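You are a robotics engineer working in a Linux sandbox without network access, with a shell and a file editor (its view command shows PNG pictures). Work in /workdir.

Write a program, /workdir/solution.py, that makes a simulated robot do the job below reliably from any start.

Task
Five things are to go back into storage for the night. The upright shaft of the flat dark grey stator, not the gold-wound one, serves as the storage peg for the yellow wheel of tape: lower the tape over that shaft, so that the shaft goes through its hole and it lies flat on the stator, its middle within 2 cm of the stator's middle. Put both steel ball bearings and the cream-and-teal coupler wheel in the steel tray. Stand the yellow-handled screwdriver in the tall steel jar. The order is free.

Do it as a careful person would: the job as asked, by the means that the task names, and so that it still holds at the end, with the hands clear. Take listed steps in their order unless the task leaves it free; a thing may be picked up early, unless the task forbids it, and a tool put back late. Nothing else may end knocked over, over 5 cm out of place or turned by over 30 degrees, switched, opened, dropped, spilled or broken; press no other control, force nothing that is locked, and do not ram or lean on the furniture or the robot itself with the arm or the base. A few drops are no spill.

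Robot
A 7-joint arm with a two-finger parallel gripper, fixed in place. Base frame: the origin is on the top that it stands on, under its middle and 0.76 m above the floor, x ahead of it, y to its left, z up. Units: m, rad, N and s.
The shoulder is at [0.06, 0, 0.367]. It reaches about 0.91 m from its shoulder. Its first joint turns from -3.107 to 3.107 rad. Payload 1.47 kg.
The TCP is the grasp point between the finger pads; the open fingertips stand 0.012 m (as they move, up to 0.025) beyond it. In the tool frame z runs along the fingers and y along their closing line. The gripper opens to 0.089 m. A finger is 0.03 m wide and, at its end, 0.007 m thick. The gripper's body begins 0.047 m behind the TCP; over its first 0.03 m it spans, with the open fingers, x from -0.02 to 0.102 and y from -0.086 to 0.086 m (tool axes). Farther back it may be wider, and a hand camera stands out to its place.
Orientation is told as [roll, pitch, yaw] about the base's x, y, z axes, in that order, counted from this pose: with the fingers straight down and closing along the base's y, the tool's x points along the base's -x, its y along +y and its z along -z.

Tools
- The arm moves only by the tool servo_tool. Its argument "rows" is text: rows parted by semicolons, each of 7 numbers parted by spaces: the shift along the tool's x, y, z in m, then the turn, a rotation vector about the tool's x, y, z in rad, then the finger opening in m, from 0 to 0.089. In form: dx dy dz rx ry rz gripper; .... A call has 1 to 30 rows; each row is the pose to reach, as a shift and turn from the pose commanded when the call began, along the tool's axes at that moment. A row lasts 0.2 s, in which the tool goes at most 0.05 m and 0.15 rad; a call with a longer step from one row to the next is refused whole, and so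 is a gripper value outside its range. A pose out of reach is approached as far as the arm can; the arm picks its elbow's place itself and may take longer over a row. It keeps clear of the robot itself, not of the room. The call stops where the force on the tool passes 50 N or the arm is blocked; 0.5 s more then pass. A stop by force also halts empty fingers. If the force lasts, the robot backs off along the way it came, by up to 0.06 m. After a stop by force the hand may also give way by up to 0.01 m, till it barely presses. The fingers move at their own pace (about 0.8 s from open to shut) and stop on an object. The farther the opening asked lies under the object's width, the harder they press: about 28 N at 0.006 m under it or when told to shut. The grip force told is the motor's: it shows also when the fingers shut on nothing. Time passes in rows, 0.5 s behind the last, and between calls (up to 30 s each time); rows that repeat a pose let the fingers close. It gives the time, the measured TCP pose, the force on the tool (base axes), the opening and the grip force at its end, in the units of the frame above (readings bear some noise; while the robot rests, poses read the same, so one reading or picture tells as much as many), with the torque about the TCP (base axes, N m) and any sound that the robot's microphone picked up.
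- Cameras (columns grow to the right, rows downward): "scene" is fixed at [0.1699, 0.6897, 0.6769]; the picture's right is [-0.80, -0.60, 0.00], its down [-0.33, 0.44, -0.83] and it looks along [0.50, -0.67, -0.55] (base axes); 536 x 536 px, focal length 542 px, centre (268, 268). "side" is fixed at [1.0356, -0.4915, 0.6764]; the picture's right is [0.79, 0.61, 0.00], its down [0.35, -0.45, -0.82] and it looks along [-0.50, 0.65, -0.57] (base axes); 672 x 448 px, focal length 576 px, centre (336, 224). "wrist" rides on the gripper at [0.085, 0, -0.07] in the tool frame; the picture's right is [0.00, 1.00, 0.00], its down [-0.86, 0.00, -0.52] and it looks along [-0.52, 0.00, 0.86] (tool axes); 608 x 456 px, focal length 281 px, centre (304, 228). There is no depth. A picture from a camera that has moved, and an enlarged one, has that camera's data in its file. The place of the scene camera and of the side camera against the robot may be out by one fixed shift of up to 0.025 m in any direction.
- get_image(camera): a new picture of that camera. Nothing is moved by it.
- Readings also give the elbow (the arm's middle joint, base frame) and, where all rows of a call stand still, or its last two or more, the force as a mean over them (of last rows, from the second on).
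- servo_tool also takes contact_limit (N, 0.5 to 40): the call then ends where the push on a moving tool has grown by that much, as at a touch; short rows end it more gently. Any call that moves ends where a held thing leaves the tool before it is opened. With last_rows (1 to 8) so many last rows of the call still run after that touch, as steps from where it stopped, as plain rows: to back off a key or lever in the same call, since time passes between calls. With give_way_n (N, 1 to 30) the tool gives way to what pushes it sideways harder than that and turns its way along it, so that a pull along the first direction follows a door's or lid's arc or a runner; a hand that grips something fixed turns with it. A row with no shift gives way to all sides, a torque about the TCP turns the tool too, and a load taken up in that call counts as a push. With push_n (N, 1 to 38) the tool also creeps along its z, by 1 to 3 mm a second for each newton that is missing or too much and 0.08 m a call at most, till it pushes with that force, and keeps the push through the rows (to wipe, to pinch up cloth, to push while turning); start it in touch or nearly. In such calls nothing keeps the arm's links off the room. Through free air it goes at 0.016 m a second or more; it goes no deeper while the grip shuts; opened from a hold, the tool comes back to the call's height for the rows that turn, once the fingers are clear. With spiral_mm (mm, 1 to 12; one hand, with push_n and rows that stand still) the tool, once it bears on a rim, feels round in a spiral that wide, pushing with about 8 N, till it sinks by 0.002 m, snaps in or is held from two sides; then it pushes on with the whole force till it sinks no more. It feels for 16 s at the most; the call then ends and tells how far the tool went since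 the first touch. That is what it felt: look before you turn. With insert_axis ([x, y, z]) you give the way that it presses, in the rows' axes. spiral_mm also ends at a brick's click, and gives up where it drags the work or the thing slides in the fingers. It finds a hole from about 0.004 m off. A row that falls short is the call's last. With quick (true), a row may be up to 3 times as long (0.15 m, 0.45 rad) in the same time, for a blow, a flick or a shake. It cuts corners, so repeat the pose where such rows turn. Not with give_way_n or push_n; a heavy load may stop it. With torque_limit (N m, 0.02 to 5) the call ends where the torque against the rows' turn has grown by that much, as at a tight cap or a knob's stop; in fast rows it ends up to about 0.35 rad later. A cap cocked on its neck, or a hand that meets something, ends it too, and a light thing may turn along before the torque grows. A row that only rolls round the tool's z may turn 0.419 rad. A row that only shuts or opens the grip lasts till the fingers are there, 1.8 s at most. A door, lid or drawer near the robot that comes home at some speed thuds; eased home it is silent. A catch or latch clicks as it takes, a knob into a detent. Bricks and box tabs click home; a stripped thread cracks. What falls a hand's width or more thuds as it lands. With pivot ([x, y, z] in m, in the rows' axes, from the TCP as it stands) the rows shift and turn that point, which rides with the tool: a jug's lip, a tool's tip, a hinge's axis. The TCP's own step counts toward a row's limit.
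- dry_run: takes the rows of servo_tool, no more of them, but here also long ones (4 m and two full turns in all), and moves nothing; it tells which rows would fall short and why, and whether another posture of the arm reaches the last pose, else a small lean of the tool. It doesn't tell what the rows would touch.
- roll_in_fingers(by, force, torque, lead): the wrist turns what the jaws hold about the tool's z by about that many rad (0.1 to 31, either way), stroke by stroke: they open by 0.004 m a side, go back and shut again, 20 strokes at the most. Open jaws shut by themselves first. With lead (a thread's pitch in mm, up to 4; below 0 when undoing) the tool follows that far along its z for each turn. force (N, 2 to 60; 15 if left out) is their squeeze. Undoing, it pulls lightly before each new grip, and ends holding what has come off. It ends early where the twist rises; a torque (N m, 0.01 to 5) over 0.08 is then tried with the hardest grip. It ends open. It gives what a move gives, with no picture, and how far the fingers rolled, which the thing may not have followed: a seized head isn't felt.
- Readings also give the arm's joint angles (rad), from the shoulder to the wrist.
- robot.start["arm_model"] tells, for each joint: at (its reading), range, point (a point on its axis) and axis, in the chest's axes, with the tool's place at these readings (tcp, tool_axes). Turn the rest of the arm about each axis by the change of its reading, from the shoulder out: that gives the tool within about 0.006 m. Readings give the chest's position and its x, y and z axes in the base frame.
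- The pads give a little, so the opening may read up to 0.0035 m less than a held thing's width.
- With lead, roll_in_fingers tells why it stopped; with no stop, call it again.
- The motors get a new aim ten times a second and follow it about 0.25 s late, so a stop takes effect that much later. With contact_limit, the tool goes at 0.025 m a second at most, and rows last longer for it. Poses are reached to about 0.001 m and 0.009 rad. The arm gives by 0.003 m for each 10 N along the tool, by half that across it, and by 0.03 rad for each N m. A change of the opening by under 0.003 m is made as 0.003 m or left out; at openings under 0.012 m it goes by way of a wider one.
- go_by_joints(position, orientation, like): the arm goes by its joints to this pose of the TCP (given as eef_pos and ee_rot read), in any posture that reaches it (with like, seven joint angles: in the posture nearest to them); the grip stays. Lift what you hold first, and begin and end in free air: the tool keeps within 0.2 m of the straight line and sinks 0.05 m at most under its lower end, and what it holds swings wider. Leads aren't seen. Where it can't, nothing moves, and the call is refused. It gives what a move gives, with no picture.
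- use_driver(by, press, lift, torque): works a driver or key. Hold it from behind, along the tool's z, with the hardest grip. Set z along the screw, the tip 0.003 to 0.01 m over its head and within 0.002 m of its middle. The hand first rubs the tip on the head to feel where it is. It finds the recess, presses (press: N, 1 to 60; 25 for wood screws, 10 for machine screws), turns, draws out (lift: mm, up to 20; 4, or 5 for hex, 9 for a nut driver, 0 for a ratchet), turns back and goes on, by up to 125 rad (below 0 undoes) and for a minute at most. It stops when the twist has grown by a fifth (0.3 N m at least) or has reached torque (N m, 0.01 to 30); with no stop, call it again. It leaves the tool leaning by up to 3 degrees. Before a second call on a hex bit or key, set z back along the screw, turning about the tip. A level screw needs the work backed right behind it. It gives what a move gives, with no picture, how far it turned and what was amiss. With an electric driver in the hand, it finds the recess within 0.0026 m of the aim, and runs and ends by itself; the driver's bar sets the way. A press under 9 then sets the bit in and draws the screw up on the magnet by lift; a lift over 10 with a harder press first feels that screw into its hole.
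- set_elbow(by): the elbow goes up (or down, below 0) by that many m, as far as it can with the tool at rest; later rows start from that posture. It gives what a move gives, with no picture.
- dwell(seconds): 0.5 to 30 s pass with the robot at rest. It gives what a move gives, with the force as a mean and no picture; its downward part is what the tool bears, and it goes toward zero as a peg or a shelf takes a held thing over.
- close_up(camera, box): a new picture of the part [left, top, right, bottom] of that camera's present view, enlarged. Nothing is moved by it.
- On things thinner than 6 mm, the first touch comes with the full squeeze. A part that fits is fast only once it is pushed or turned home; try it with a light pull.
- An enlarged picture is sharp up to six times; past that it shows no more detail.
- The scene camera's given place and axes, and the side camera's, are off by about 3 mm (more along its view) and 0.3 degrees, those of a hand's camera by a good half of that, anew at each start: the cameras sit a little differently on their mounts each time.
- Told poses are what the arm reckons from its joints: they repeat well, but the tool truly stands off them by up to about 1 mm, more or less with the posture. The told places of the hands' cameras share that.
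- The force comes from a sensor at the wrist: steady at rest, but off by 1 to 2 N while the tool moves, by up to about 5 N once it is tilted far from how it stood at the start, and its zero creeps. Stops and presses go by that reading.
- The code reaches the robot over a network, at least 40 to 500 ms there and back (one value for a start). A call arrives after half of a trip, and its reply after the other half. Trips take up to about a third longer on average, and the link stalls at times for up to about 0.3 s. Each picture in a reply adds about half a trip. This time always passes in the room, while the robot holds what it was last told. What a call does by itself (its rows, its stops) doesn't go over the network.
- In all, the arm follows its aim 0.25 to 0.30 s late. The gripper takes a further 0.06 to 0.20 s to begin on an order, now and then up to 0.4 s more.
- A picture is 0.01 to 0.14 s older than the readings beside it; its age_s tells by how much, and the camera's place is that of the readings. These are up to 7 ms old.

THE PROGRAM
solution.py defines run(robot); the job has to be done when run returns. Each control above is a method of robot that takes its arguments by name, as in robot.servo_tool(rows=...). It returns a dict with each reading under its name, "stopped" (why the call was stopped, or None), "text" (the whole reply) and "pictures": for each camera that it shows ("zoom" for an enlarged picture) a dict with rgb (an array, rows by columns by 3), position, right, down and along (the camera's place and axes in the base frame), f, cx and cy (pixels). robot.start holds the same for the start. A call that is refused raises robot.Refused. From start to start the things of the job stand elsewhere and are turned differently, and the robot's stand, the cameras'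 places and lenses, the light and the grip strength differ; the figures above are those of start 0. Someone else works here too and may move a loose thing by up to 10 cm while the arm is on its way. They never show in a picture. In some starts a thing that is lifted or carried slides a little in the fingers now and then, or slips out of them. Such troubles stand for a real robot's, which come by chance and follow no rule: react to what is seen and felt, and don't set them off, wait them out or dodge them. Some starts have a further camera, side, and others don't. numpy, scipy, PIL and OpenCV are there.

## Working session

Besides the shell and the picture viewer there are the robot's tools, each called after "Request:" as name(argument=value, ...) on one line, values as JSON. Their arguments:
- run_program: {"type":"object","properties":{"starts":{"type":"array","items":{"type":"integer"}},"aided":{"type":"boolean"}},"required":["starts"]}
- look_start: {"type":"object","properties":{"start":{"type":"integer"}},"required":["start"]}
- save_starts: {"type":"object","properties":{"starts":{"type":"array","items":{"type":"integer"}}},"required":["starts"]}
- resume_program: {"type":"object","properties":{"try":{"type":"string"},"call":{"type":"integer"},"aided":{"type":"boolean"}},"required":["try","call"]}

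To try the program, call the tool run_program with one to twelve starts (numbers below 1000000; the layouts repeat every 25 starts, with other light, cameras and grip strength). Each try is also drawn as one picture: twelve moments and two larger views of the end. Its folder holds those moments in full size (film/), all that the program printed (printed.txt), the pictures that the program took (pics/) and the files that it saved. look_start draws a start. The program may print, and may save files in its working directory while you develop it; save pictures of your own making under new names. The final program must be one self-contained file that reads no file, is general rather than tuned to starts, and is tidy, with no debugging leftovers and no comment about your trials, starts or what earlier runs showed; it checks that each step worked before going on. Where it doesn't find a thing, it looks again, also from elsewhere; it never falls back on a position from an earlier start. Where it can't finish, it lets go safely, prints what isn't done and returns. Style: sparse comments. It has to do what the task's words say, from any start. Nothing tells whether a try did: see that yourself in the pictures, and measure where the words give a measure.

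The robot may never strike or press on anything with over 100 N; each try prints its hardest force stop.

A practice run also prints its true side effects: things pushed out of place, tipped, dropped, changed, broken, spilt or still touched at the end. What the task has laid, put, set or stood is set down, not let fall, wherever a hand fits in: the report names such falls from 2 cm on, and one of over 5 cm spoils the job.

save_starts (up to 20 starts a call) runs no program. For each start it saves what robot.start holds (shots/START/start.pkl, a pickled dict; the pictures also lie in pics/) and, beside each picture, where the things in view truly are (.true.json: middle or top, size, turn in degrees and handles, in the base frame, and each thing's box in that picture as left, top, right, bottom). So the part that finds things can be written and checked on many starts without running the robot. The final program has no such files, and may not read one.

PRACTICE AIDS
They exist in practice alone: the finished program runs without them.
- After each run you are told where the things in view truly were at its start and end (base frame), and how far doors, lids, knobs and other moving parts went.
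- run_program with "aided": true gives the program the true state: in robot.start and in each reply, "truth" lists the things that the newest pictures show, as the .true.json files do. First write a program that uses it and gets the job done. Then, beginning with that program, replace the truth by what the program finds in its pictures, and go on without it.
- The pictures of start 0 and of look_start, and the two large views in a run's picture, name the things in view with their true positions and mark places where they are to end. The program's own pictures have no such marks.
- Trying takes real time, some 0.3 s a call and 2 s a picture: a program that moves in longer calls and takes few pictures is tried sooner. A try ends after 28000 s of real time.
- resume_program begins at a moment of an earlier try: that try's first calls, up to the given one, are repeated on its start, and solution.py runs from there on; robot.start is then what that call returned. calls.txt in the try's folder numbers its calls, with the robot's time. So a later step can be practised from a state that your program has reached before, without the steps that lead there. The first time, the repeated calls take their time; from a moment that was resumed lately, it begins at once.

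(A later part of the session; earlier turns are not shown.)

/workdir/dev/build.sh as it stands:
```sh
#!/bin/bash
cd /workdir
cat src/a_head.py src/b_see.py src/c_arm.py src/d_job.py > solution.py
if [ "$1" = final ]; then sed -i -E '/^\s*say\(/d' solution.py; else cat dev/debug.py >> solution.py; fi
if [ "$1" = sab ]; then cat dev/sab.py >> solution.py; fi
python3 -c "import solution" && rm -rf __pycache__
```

```bash
cd /workdir; sed -n '331,$p' src/d_job.py
```

```text
        touched = self.arm.feel(raised(pose, -0.012), force)
        say("touch", touched, self.arm.pose[2] - pose[2])
        self.check_grip()
        if not touched or self.arm.pose[2] > pose[2] + early:
            raise Trouble("it did not come to rest where it should")

    def release(self, thing, spare=0.014):
        self.arm.grip(WIDTH[self.load.kind] + spare)
        self.load = None
        self.things.append(thing)

    def plan_tray_spot(self):
        tray, kind = self.one("tray"), self.load.kind
        radius, others = RADIUS[kind], [thing for thing in self.things if thing.kind in HOME]
        options = []
        for local in product(*(np.linspace(-1, 1, n) * (half - radius - 0.014) for n, half in zip((13, 9), TRAY_HALF))):
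            xy = tray.xy + turn2(local, tray.angle)
            apart = min([dist(xy, thing.xy) - radius - RADIUS[thing.kind] for thing in others] + [1.0])
            wall = np.min(TRAY_HALF - np.abs(local)) - radius
            cost = ramp(apart, 0.03, 0.0) + ramp(wall, 0.028, 0.01) + 2 * dist(xy, SHOULDER[:2])
            options += [(cost + 3 * abs(lean) + 0.2 * abs(heading - self.arm.pose[3]), xy, heading, lean)
                        for heading in azimuth(xy) + SWINGS[::3] for lean in np.arange(-2, 8) / 10 if apart > 0.005]
        points, blocks = hand_points(WIDTH[kind] + 0.014), self.blocks()
        for room, (xy, heading, lean) in product((0.008, 0.003), self.ranked(options, kind)):
            pose = self.holding_pose(np.r_[xy, TRAY_FLOOR + radius * abs(np.sin(lean))], heading, lean)
            if in_reach(pose) and in_reach(raised(pose, 0.1)) and clearance(to_world(pose, points), blocks) > room:
                return pose, xy
        raise Trouble("there is no free spot in the tray")

    def put_in_tray(self):
        for _ in range(3):
            pose, xy = self.plan_tray_spot()
            say("spot", pose)
            self.travel(raised(pose, TOP["tray"] + 0.007))
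            if (self.see_again(self.one("tray"), self.look()) or 0) < 0.018:
                break
        self.set_down(pose, 0.016)
        self.release(Thing(self.load.kind, xy, base=TRAY_FLOOR))
        self.arm.move(raised(self.arm.pose, 0.06))

    def plan_over_shaft(self):
        stator = self.one("stator")
        points, blocks = hand_points(WIDTH["tape"] + 0.014), self.blocks(stator)
        options = []
        for swing in SWINGS:
            pose = self.holding_pose(np.r_[stator.xy, stator.top], azimuth(stator.xy) + swing)
            room = clearance(to_world(pose, points), blocks)
            if room > 0.004 and in_reach(pose) and in_reach(raised(pose, 0.1)):
                options.append((3 * ramp(room, 0.02, 0.0) + 0.3 * abs(pose[3] - self.arm.pose[3]) + 0.2 * abs(swing), pose))
        if not options:
            raise Trouble("there is no room over the stator")
        return self.ranked(options, "tape")[0][0]

    def put_on_shaft(self):
        arm, stator = self.arm, self.one("stator")
        over = SHAFT_TOP + 0.01 - stator.top
        for _ in range(3):
            pose = self.plan_over_shaft()
            self.travel(raised(pose, over) - np.r_[0.035 * unit(pose[3]), np.zeros(4)])
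            moved = self.see_again(stator, self.look())
            if moved is None:
                raise Trouble("the stator is not where it was")
            if moved < 0.015:
                break
        pose = self.holding_pose(np.r_[stator.xy, stator.top], pose[3])
        arm.move(raised(pose, over))
        self.set_down(pose, 0.01, force=2.5)
        self.release(Thing("tape", stator.xy, base=stator.top))
        arm.move(raised(arm.pose, 0.07))

    def driver_pose(self, tip, side, toward, lean):
        """The pose that holds the driver with its tip on a point, leaning toward a direction."""
        up = np.r_[np.sin(lean) * unit(toward), np.cos(lean)]
        ahead = np.r_[unit(toward + side * np.pi / 2), 0]
        across = np.array([0.0, np.sign(self.load.axis[0]), 0.0])
        held = np.array([self.load.axis, across, np.cross(self.load.axis, across)])
        axes = np.array([up, np.cross(ahead, up), ahead]).T @ held
        return tilted_pose(tip - axes @ self.load.foot, axes)

    def plan_jar(self):
        """The way over the jar, and the poses with the tip on its floor and with the driver leaning on its rim."""
        jar, blocks = self.one("jar"), self.blocks()
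        points, outward = hand_points(WIDTH["driver"] + 0.03), azimuth(jar.xy)
        resting = np.arctan2(JAR_FOOT + JAR_MOUTH - 0.014, jar.top - JAR_FLOOR)
        steps = ((0.0, jar.top + 0.02, 0.35), (0.02, JAR_FLOOR, 0.35), (JAR_FOOT - 0.006, JAR_FLOOR + 0.002, resting))
        options = []
        for side, swing in product((1, -1), np.arange(-0.3, 1.3, 0.1)):
            toward = outward - side * (np.pi / 2 + swing)
            poses = [self.driver_pose(np.r_[jar.xy - back * unit(toward), z], side, toward, lean) for back, z, lean in steps]
            room = min(clearance(to_world(pose, points), blocks) for pose in poses)
            far = max(map(stretch, poses))
            if room > 0.006 and far < 0.636:
                options.append((2 * ramp(room, 0.03, 0.0) + abs(poses[1][3] - azimuth(poses[1]))
                                + ramp(far, 0.61, 0.636) + 0.4 * (side < 0), *poses))
        for entry, floor, rest in self.ranked(options, "driver")[:12]:
            way = self.route(self.arm.pose, entry)
            if self.arm.can_reach(way + [floor, rest]):
                return way, floor, rest
        raise Trouble("the jar is out of reach")

    def put_in_jar(self):
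        arm, jar = self.arm, self.one("jar")
        self.check_swivel(self.look())
        for aim in ((0.17, 0.39), (0.22, 0.4, 0.1), (0.22, 0.4, -0.1)):
            self.travel(viewpoint(jar, *aim))
            picture = self.look()
            self.check_swivel(picture)
            if self.see_again(jar, picture) is not None:
                break
        else:
            raise Trouble("the jar is not where it was")
        for _ in range(3):
            way, floor, rest = self.plan_jar()
            say("jar poses", way, floor, rest)
            arm.move(*way, step=0.03)
            if self.check_swivel(self.look()) < 0.07:
                break
        if arm.feel(floor + 0.2 * (way[-1] - floor)):
            raise Trouble("its tip met something on the way into the jar")
        self.set_down(floor, 0.022)
        if not steel_below(self.look(), jar):
            raise Trouble("its tip is not in the jar")
        arm.move(raised(arm.pose, 0.002), raised(rest, arm.pose[2] - floor[2]), step=0.012)
        handle = to_world(arm.pose, self.load.foot + HANDLE_MIDDLE * self.load.axis)
        self.release(Thing("driver", handle[:2], np.arctan2(*(jar.xy - handle[:2])[::-1]), base=handle[2]), spare=0.03)
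        arm.move(arm.pose - np.r_[0.08 * frame(arm.pose)[:, 2], np.zeros(3)], step=0.02)

    def let_go(self):
        """Lay what is still held back where it was taken from, and lift the hand clear."""
        arm = self.arm
        if self.holding():
            lowest = to_world(self.load.taken_at, np.concatenate(self.load.parts()))[:, 2].min()
            try:
                self.travel(raised(self.load.taken_at, 0.046 - lowest))
            except Trouble:
                pass
        if self.holding():
            arm.feel(raised(arm.pose, self.load.taken_at[2] - 0.012 - arm.pose[2]))
        if self.load:
            arm.grip(WIDTH[self.load.kind] + 0.014)
        self.load = None
        arm.follow([raised(arm.pose, max(0.0, 0.12 - arm.pose[2]))])

    # ------------------------------------------------------------ all of it

    def next_thing(self):
        waiting = [thing for kind in HOME for thing in self.things
                   if thing.kind == kind and self.one(HOME[kind]) and not self.stored(thing)
                   and self.setbacks[kind] < MOST_SETBACKS]
        return min(waiting, key=lambda thing: self.setbacks[thing.kind] // 4, default=None)

    def work(self):
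        put = {"tray": self.put_in_tray, "stator": self.put_on_shaft, "jar": self.put_in_jar}
        self.unfold()
        self.survey()
        if lacking(self.things):
            self.survey()
        while thing := self.next_thing():
            before = self.undone().count(thing.kind)
            try:
                self.pick(thing)
                put[HOME[thing.kind]]()
            except Trouble as trouble:
                say("TROUBLE", thing.kind, trouble, bool(self.look()))
                self.let_go()
            self.survey()
            self.setbacks[thing.kind] += self.undone().count(thing.kind) >= before


def run(robot):
    job = Job(robot)
    try:
        job.work()
    except (Trouble, robot.Refused) as trouble:
        print(f"Stopped early: {trouble}")
        job.let_go()
    for kind in job.undone():
        print(f"Not done: {NAMES[kind]} was not seen at its place at the {HOME[kind]}.")
```

```bash
cd /workdir; cat dev/sab.py dev/debug.py dev/tr.py dev/pp.py dev/crop.py dev/lay.py; ls runs/015_start28 runs/015_start28/film
```

```text
# ---- development only: forced drops
_plain_getattr = _Recorder.__getattr__
def _sab_getattr(s, name):
    call = _plain_getattr(s, name)
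    if name != "servo_tool": return call
    def wrapped(**kw):
        d = s.__dict__
        if "dice" not in d:
            d["dice"] = np.random.default_rng(int(abs(sum(np.asarray(s.start["pictures"]["scene"]["position"]))) * 1e6)); d["drops"] = Counter()
        rows = [r.split() for r in kw["rows"].split(";")]
        gap = s.last["finger_gap"]
        kind = min(WIDTH, key=lambda k: abs(WIDTH[k] - 0.012 - float(rows[0][6])))
        if s.last["gripper_force"] > 10 and "contact_limit" not in kw and len(rows) >= 6 and d["drops"][kind] < DROPS.get(kind, 0) and d["dice"].random() < min(0.9, len(rows) / 28):
            d["drops"][kind] += 1
            k = int(d["dice"].integers(1, len(rows) - 2))
            for r in rows[k:k + 3]: r[6] = "%.4f" % (gap + 0.005)
            kw["rows"] = "; ".join(" ".join(r) for r in rows)
            say("TROUBLE forced", kind, k, len(rows))
        return call(**kw)
    return wrapped
_Recorder.__getattr__ = _sab_getattr
DROPS = {"bearing": 2, "coupler": 1, "tape": 1, "driver": 1}


# ---- development only
import pickle, traceback
_LINES = []
def _fmt(x):
    if isinstance(x, Thing): return "%s(%.4f,%.4f a%.2f s%.2f b%.3f)" % (x.kind, *x.xy, x.angle, x.score, x.base)
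    if isinstance(x, (list, tuple)): return "[" + " ".join(map(_fmt, x)) + "]"
    if isinstance(x, np.ndarray): return str(np.round(x, 4).tolist())
    if isinstance(x, float): return "%.4f" % x
    return str(x)
def say(*a): _LINES.append(" ".join(map(_fmt, a)))
class _Recorder:
    def __init__(s, robot):
        s.robot, s.start, s.Refused, s.log, s.n, s.last = robot, robot.start, robot.Refused, [], 0, robot.start
    def __getattr__(s, name):
        def call(**kw):
            o = getattr(s.robot, name)(**kw); s.n += 1
            if "eef_pos" in o:
                s.last = o
                say(" #%d" % s.n, name[:5], "t", o["time_s"], o["eef_pos"], "F", o["wrist_force"], "gap", o["finger_gap"], "%.0fN" % o["gripper_force"], "q", np.round(o["joint angles"], 1), "ez %.2f" % o["elbow"][2], (o["stopped"] or "")[:150], *[l for l in o["text"].split("\n") if "sound" in l or "heard" in l or "short" in l])
            else: say(" #%d" % s.n, name, kw.get("camera", ""), o["text"][:200] if name == "dry_run" else "")
            for c, p in o.get("pictures", {}).items():
                s.log.append(dict(n=s.n, cam=c, pic={k: (v if k != "rgb" else cv2.imencode(".png", v)[1]) for k, v in p.items()}, truth=o.get("truth"), state={k: s.last[k] for k in ("eef_pos", "ee_rot", "finger_gap")}))
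            return o
        return call
_run = run
def run(robot):
    rec = _Recorder(robot)
    try: _run(rec)
    except Exception: say(traceback.format_exc()); print(_LINES[-1][-600:])
    finally:
        open("log.txt", "w").write("\n".join(_LINES) + "\n")
        pickle.dump(rec.log, open("log.pkl", "wb"))
        for l in _LINES:
            if l.startswith("TROUBLE"): print(l[:160])
import sys,pickle,glob,numpy as np
from scipy.spatial.transform import Rotation
# prints how the true places changed along a try; held things in the tool frame
for pat in sys.argv[1:]:
  for d in sorted(glob.glob('/workdir/runs/'+pat.replace('_','_start'))):
    L=pickle.load(open(d+'/log.pkl','rb')); last={}
    print(d.split('/')[-1])
    for e in L:
        st=e['state']; A=Rotation.from_euler('xyz',st['ee_rot']).as_matrix()@np.diag([-1.,1,-1])
        for t in e['truth'] or []:
            nm=t['name']; p=np.array(t['centre'])
            if any(w in nm for w in ('clipping','offcut','test ','cable')): continue
            prev=last.setdefault(nm,[])
            loc=(p-st['eef_pos'])@A
            held=e['cam']=='wrist' and st['finger_gap']<0.06 and abs(loc[1])<0.012 and np.linalg.norm(loc)<(0.13 if 'screwd' in nm else 0.04) and nm.split()[-1] in ('bearing','coupler','roll','screwdriver')
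            if held: print('  #%d'%e['n'],nm[-7:],'HELD',(loc*1000).round().astype(int).tolist(),'tilt',t.get('tilt'),'z',p[2]); continue
            if not prev or (nm=='ball bearing' and len(prev)<2 and np.linalg.norm(p-prev[0])>0.03 and e['n']<12): prev.append(p); continue
            if min(np.linalg.norm(p-q) for q in prev)>0.0025:
                print('  #%d'%e['n'],nm[-7:],p.round(3).tolist(),'yaw',t.get('yaw'),'tilt',t.get('tilt'))
                prev.append(p)
import sys,pickle,cv2,numpy as np
# pp.py out cols width run:n run:n ...
out,cols,w=sys.argv[1],int(sys.argv[2]),int(sys.argv[3]); ims=[]; cache={}
import glob
for a in sys.argv[4:]:
    d,ns=a.split(':'); d=glob.glob('/workdir/runs/'+d.replace('_','_start'))[0]
    L=cache.setdefault(d,None) or pickle.load(open(d+'/log.pkl','rb')); cache[d]=L
    for n in ns.split(','):
        e=min(L,key=lambda e:abs(e['n']-int(n)))
        im=cv2.imdecode(e['pic']['rgb'],1)[...,::-1].copy()
        h=int(w*0.75); s=min(w/im.shape[1],h/im.shape[0]); im=cv2.resize(im,None,fx=s,fy=s,interpolation=cv2.INTER_AREA)
        c=np.zeros((h,w,3),np.uint8); c[:im.shape[0],:im.shape[1]]=im[:h,:w]
        cv2.putText(c,'%s #%d'%(a.split(':')[0],e['n']),(3,14),0,0.5,(0,255,255),1); ims.append(c)
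while len(ims)%cols: ims.append(np.zeros_like(ims[0]))
cv2.imwrite(out,np.vstack([np.hstack(ims[i:i+cols]) for i in range(0,len(ims),cols)]))
# crop.py run kind n0 n1 half [index]: crops about a true thing in each logged wrist picture
from lg import *
run,kind,n0,n1,half=sys.argv[1],sys.argv[2],int(sys.argv[3]),int(sys.argv[4]),float(sys.argv[5]); ims=[]; c=None
es=[e for e in entries(run.replace('_','_start')) if n0<=e['n']<=n1]
c=np.array([t for e in es for t in truths(e,kind)][-1]['centre'])
for e in es:
    P=pic_of(e); uv=P.project(c); r=half*P.focal/dist(c,P.position)
    im=cv2.imdecode(e['pic']['rgb'],1)[...,::-1]
    M=np.array([[r/230,0,uv[0]-r],[0,r/230,uv[1]-r]])
    o=cv2.warpAffine(im,M,(460,460),flags=cv2.WARP_INVERSE_MAP|cv2.INTER_CUBIC)
    cv2.putText(o,'#%d'%e['n'],(3,14),0,0.5,(0,0,255),1); ims.append(o)
while len(ims)%4: ims.append(ims[0]*0)
cv2.imwrite(sys.argv[6] if len(sys.argv)>6 else '/workdir/v/a.png',np.vstack([np.hstack(ims[i:i+4]) for i in range(0,len(ims),4)]))
from lg import *
import json
def layout(s):
    T={}
    for f in glob.glob(f'/workdir/shots/{s}/pics/*.true.json'):
        for t in json.load(open(f))['things']: T[(t['name'],tuple(t['centre']))]=t
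    out=[]
    for t in T.values():
        for k,n in NM.items():
            if t['name']==n:
                xy=np.array(t['centre'][:2]); a=np.radians(t['yaw']+90)
                if k=='driver': xy=xy-0.0895*unit(a)
                out.append(Thing(k,xy,a))
    return out
class FakeArm:
    def __init__(s): s.pose=pose_at(np.array([0.5,0,0.1]),0.); s.gap=s.opening=0.05
    def can_reach(s,w): return True
def job_for(s):
    j=Job.__new__(Job); j.arm=FakeArm(); j.things=layout(s); j.load=None; j.direction=0.; j.setbacks=Counter(); j.dice=np.random.default_rng(0); return j
runs/015_start28:
calls.txt
film
film.png
log.pkl
log.txt
pics
printed.txt
solution.py

runs/015_start28/film:
00_0s.png
01_49s.png
02_68s.png
03_96s.png
04_124s.png
05_156s.png
06_196s.png
07_235s.png
08_300s.png
09_377s.png
10_445s.png
11_532s.png
```

```bash
cd /workdir; for s in 28 29 31 33; do echo == $s; grep -v '^ #' runs/015_start$s/log.txt | grep -E "TROUBLE|SAB|Not done|Stopped" | cut -c1-200; done; ls runs/*.png | tail
```

```text
== 28
TROUBLE forced bearing 4 10
TROUBLE bearing it is not in the fingers True
TROUBLE forced driver 11 15
TROUBLE driver it is not in the fingers True
TROUBLE driver there is no room to grip it True
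TROUBLE driver there is no room to grip it True
TROUBLE driver there is no room to grip it True
TROUBLE driver there is no room to grip it True
TROUBLE driver there is no room to grip it True
== 29
TROUBLE bearing it is not in the fingers True
TROUBLE forced coupler 5 10
TROUBLE coupler it is not in the fingers True
TROUBLE forced tape 8 12
TROUBLE tape it is not in the fingers True
TROUBLE forced driver 9 16
TROUBLE driver it is not in the fingers True
TROUBLE driver there is no room to grip it True
TROUBLE driver there is no room to grip it True
TROUBLE driver there is no room to grip it True
TROUBLE driver there is no room to grip it True
TROUBLE driver there is no room to grip it True
== 31
TROUBLE bearing stopped in row 2: the held thing left the tool; the commanded pose is now the measured one True
TROUBLE forced bearing 5 13
TROUBLE bearing it is not in the fingers True
TROUBLE forced coupler 6 16
TROUBLE coupler it is not in the fingers True
TROUBLE forced driver 4 9
TROUBLE driver it is not in the fingers True
TROUBLE driver there is no room to grip it True
TROUBLE driver there is no room to grip it True
TROUBLE driver there is no room to grip it True
TROUBLE driver there is no room to grip it True
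TROUBLE driver there is no room to grip it True
== 33
TROUBLE forced bearing 5 8
TROUBLE bearing it is not in the fingers True
TROUBLE bearing it is not where it was True
TROUBLE bearing it is not where it was True
TROUBLE bearing it is not where it was True
TROUBLE forced coupler 4 12
TROUBLE coupler it is not in the fingers True
TROUBLE forced driver 2 6
TROUBLE driver it is not in the fingers True
TROUBLE driver stopped in row 4: the held thing left the tool; the commanded pose is now the measured one True
TROUBLE driver stopped in row 5: the held thing left the tool; the commanded pose is now the measured one True
TROUBLE bearing it is not where it was True
TROUBLE bearing it is not where it was Truels: cannot access 'runs/*.png': No such file or directory
```

View /workdir/runs/015_start28/film.png

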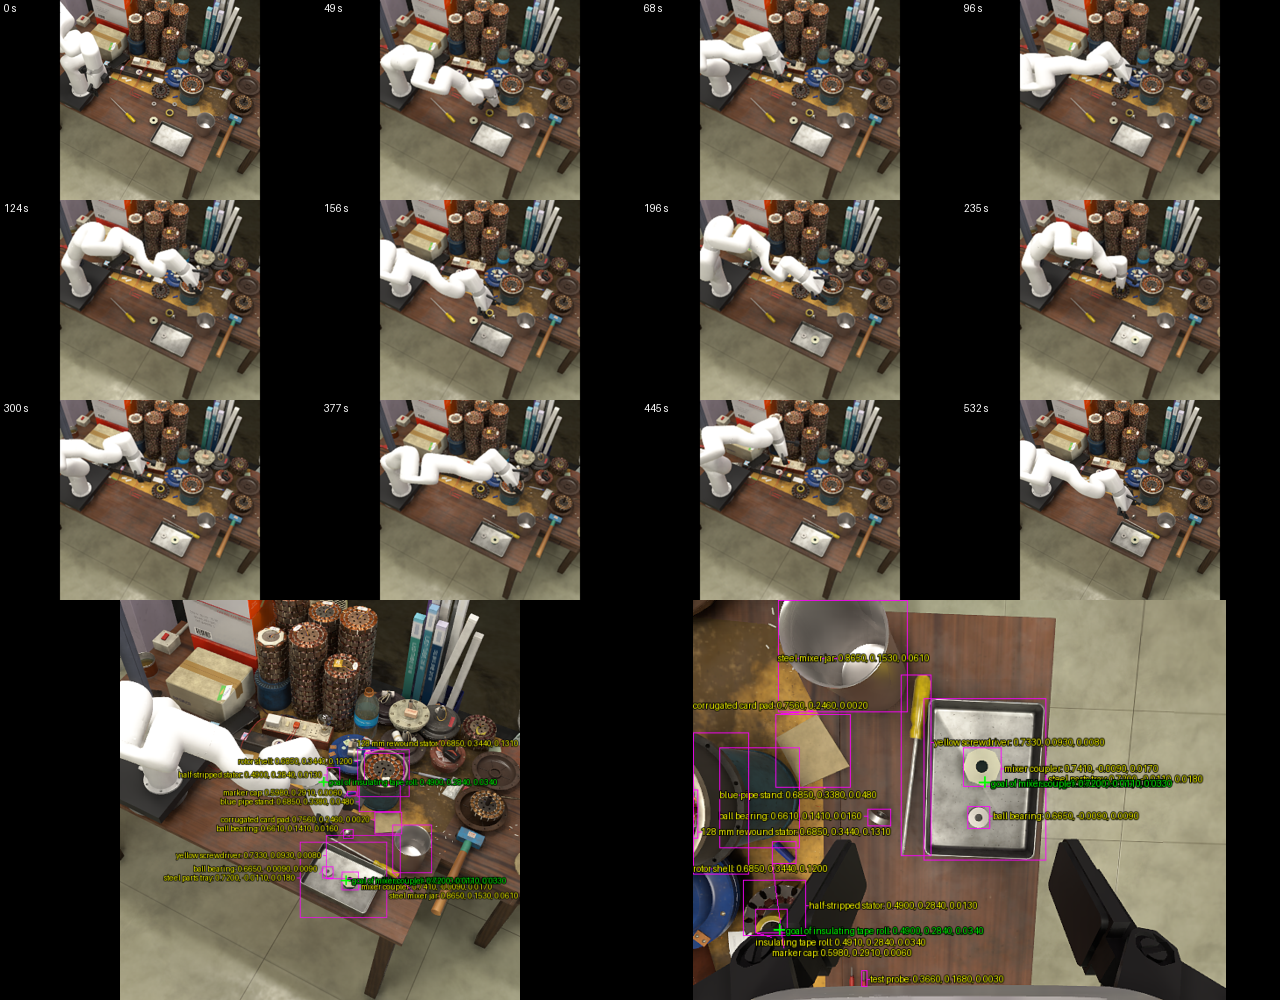

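```bash
cd /workdir/dev; cat lg.py; for s in 28 29 31 33; do python3 tr.py 015_$s | grep -v HELD; tail -3 ../runs/015_start$s/log.txt | cut -c1-400; done
```

```text
import sys,glob,pickle,cv2,numpy as np,importlib.util
sys.path.insert(0,'/workdir')
ns={'say':lambda *a:None,'__name__':'lg'}
exec(''.join(open('/workdir/src/'+f).read() for f in ('a_head.py','b_see.py','c_arm.py','d_job.py')),ns)
globals().update(ns)
NM={'bearing':'ball bearing','coupler':'mixer coupler','tape':'insulating tape roll','driver':'yellow screwdriver','stator':'half-stripped stator','tray':'steel parts tray','jar':'steel mixer jar','stand':'rotor shell'}
def axes_of(st): return Rotation.from_euler('xyz',st['ee_rot']).as_matrix()@np.diag([-1.,1,-1])
def entries(pat,cam='wrist'):
    for d in sorted(glob.glob('/workdir/runs/'+pat)):
        try: L=pickle.load(open(d+'/log.pkl','rb'))
        except Exception: continue
        for e in L:
            if e['cam']==cam and e.get('truth') is not None:
                e['run']=d.split('/')[-1].replace('start',''); yield e
def pic_of(e,hidden=()):
    p=dict(e['pic']); p['rgb']=cv2.imdecode(p['rgb'],1); st=e['state']; A=axes_of(st)
    return Picture(p,[h@A.T+st['eef_pos'] for h in hand_shadow(st['finger_gap'])+list(hidden)] if e['cam']=='wrist' else ())
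def truths(e,kind): return [t for t in e['truth'] if t['name']==NM[kind]]
def old_surveys():
    for f in sorted(glob.glob('/workdir/runs/00[56]_*/log.pkl')):
        log=pickle.load(open(f,'rb'))
        T={}
        for e in log:
            for t in e[2]: T[(t['name'],tuple(np.round(t['centre'],2)))]=t
        for i,e in enumerate(log):
            if e[0]=='wrist' and i>=3:
                p=dict(e[1]); A=np.array([p['right'],p['down'],p['along']]).T@np.array([[0,1,0],[-0.857,0,-0.515],[-0.515,0,0.857]])
                tcp=np.array(p['position'])-A@[0.085,0,-0.07]
                ee=Rotation.from_matrix(A@np.diag([-1.,1,-1])).as_euler('xyz'); p['rgb']=cv2.imencode('.png',np.asarray(p['rgb']))[1]
                yield dict(run=f.split('/')[-2].replace('start',''),n=i,cam='wrist',pic=p,truth=list(T.values()),state=dict(eef_pos=tcp,ee_rot=ee,finger_gap=0.089))
015_start28
  #18 bearing [0.661, 0.141, 0.016] yaw -120.0 tilt 90
  #57 bearing [0.665, -0.008, 0.009] yaw 178.0 tilt 0
  #89 coupler [0.741, -0.008, 0.017] yaw 49.0 tilt 0
  #124 pe roll [0.491, 0.284, 0.034] yaw -72.0 tilt 0
  #152 wdriver [0.733, 0.093, 0.008] yaw 88.0 tilt 92
  #152 xer jar [0.865, 0.153, 0.061] yaw -159.0 tilt 0
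 #289 servo t 531.4000 [0.6804 0.0223 0.2806] F [0.2000 -0.2000 -0.2000] gap 0.0884 0N q [-1.0, 0.6, 1.1, 1.9, -0.9, 0.6, 0.6] ez 0.60 
 #290 get_image wrist 
survey 10 0.2861 [stand(0.6856,0.3457 a0.00 s1.06 b0.000) stator(0.4888,0.2843 a0.00 s1.04 b0.000) tray(0.7182,-0.0083 a3.13 s1.03 b0.000) coupler(0.7407,-0.0081 a0.00 s0.99 b0.004) tape(0.4902,0.2839 a0.00 s0.98 b0.025) bearing(0.6649,-0.0081 a0.00 s0.98 b0.004) jar(0.8626,0.1535 a0.00 s0.97 b0.000) driver(0.8242,0.0838 a3.04 s0.96 b0.000)]
015_start29
  #15 bearing [0.389, 0.065, 0.005] yaw 30.0 tilt 0
  #37 bearing [0.729, 0.004, 0.009] yaw 59.0 tilt 0
  #55 bearing [0.742, -0.047, 0.009] yaw 32.0 tilt 0
  #70 coupler [0.709, -0.027, 0.017] yaw 6.0 tilt 0
  #87 pe roll [0.519, 0.244, 0.034] yaw 0.0 tilt 0
  #110 pe roll [0.493, 0.284, 0.034] yaw -46.0 tilt 0
  #124 wdriver [0.592, 0.086, 0.008] yaw 91.0 tilt 92
 #171 servo t 319.0000 [0.4650 0.1039 0.3589] F [0.2000 0.3000 -0.8000] gap 0.0888 0N q [0.6, -0.4, -0.3, 2.4, -0.2, 0.8, 0.1] ez 0.65 
 #172 get_image wrist 
survey 3 0.2527 [stand(0.7329,0.3553 a0.00 s1.06 b0.000) tray(0.7813,-0.0093 a3.12 s1.03 b0.000) coupler(0.7071,-0.0285 a0.00 s0.99 b0.004) tape(0.4934,0.2810 a0.00 s0.98 b0.025) driver(0.6819,0.0858 a3.16 s0.96 b0.000) jar(0.8641,0.1681 a0.00 s0.95 b0.000) bearing(0.7284,0.0035 a0.00 s0.86 b0.004) bearing(0.7422,-0.0480 a0.00 s0.73 b0.004) stator(0.4894,0.2787 a0.00 s0.68 b0.000)]
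015_start31
  #17 bearing [0.482, -0.077, 0.005] yaw 117.0 tilt 0
  #39 bearing [0.718, -0.009, 0.009] yaw -96.0 tilt 0
  #52 bearing [0.611, -0.05, 0.005] yaw 135.0 tilt 0
  #74 bearing [0.785, 0.017, 0.009] yaw 136.0 tilt 0
  #85 coupler [0.619, -0.007, 0.023] yaw -60.0 tilt 75
  #122 pe roll [0.542, 0.284, 0.034] yaw -5.0 tilt 0
  #153 wdriver [0.906, 0.041, 0.008] yaw -145.0 tilt 92
 #285 servo t 481.9000 [0.6795 -0.0010 0.2804] F [-0.2000 0.0000 -0.1000] gap 0.0888 0N q [-0.4, 0.3, 0.4, 2.0, -0.3, 0.4, 0.2] ez 0.63 
 #286 get_image wrist 
survey 10 0.2474 [stand(0.7352,0.3439 a0.00 s1.07 b0.000) stator(0.5388,0.2838 a0.00 s1.04 b0.000) tray(0.7671,-0.0061 a0.00 s1.03 b0.000) bearing(0.7193,-0.0068 a0.00 s0.99 b0.004) tape(0.5417,0.2830 a0.00 s0.99 b0.025) bearing(0.7852,0.0163 a0.00 s0.96 b0.004) jar(0.8896,0.1801 a0.00 s0.95 b0.000) driver(0.9542,-0.0360 a2.12 s0.95 b0.000)]
015_start33
  #23 bearing [0.485, -0.456, 0.009] yaw -2.0 tilt 0
  #36 bearing [0.411, -0.457, 0.04] yaw -106.0 tilt 0
  #85 coupler [0.453, -0.362, 0.013] yaw 45.0 tilt 0
  #107 coupler [0.442, -0.536, 0.017] yaw 41.0 tilt 0
  #127 pe roll [0.545, -0.145, 0.034] yaw -46.0 tilt 0
  #141 wdriver [0.261, -0.214, 0.008] yaw 24.0 tilt 92
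  #163 wdriver [0.269, -0.234, 0.008] yaw 25.0 tilt 92
  #179 wdriver [0.248, -0.244, 0.008] yaw -163.0 tilt 92
  #213 wdriver [0.552, -0.677, 0.112] yaw 106.0 tilt 142
 #248 servo t 543.4000 [0.4171 -0.5305 0.3201] F [-0.8000 -0.9000 1.0000] gap 0.0888 0N q [-1.3, 0.3, 0.6, 2.0, 1.3, -0.3, -1.3] ez 0.63 
 #249 get_image wrist 
survey 5 -0.6494 [stand(0.7270,-0.2419 a0.00 s1.05 b0.000) driver(0.5015,-0.6932 a6.70 s1.00 b0.201) coupler(0.4401,-0.5389 a0.00 s0.99 b0.004) tape(0.5428,-0.1468 a0.00 s0.99 b0.025) bearing(0.4836,-0.4591 a0.00 s0.96 b0.004) bearing(0.4071,-0.4747 a0.00 s0.94 b0.000) tray(0.4665,-0.5116 a0.80 s0.93 b0.000) jar(0.5835,-0.6568 a0.00 s0.92 b0.000) stator(0.5446,-0.1497 a0.00 s0.65 b0.000)]
```

```bash
cd /workdir; dev/build.sh; grep -c sab solution.py; cd dev; for d in ../runs/01[0-5]_*; do grep -H "^TROUBLE" $d/log.txt | grep -v "no room" | cut -c9-130; done | grep -v 015_
```

```text
0
011_start1/log.txt:TROUBLE bearing stopped in row 6: the held thing left the tool; the commanded pose is now the measured 
011_start1/log.txt:TROUBLE driver stopped in row 1: the held thing left the tool; the commanded pose is now the measured o
011_start1/log.txt:TROUBLE driver stopped in row 2: the held thing left the tool; the commanded pose is now the measured o
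011_start2/log.txt:TROUBLE tape stopped in row 2: the held thing left the tool; the commanded pose is now the measured one
011_start7/log.txt:TROUBLE tape it is not in the fingers True
011_start7/log.txt:TROUBLE bearing there is no free spot in the tray True
011_start7/log.txt:TROUBLE bearing there is no free spot in the tray True
011_start7/log.txt:TROUBLE bearing there is no free spot in the tray True
011_start7/log.txt:TROUBLE bearing there is no free spot in the tray True
011_start7/log.txt:TROUBLE bearing there is no free spot in the tray True
011_start7/log.txt:TROUBLE bearing there is no free spot in the tray True
012_start10/log.txt:TROUBLE bearing it is not in the fingers True
012_start12/log.txt:TROUBLE driver it did not come to rest where it should True
012_start12/log.txt:TROUBLE driver it did not come to rest where it should True
012_start12/log.txt:TROUBLE driver it did not come to rest where it should True
012_start12/log.txt:TROUBLE driver it did not come to rest where it should True
012_start13/log.txt:TROUBLE bearing it is not in the fingers True
013_start12/log.txt:TROUBLE bearing it is not in the fingers True
013_start14/log.txt:TROUBLE bearing stopped in row 4: the held thing left the tool; the commanded pose is now the measured
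013_start17/log.txt:TROUBLE bearing stopped in row 6: the held thing left the tool; the commanded pose is now the measured
013_start17/log.txt:TROUBLE bearing it is not in the fingers True
013_start17/log.txt:TROUBLE driver stopped in row 7: the held thing left the tool; the commanded pose is now the measured 
```

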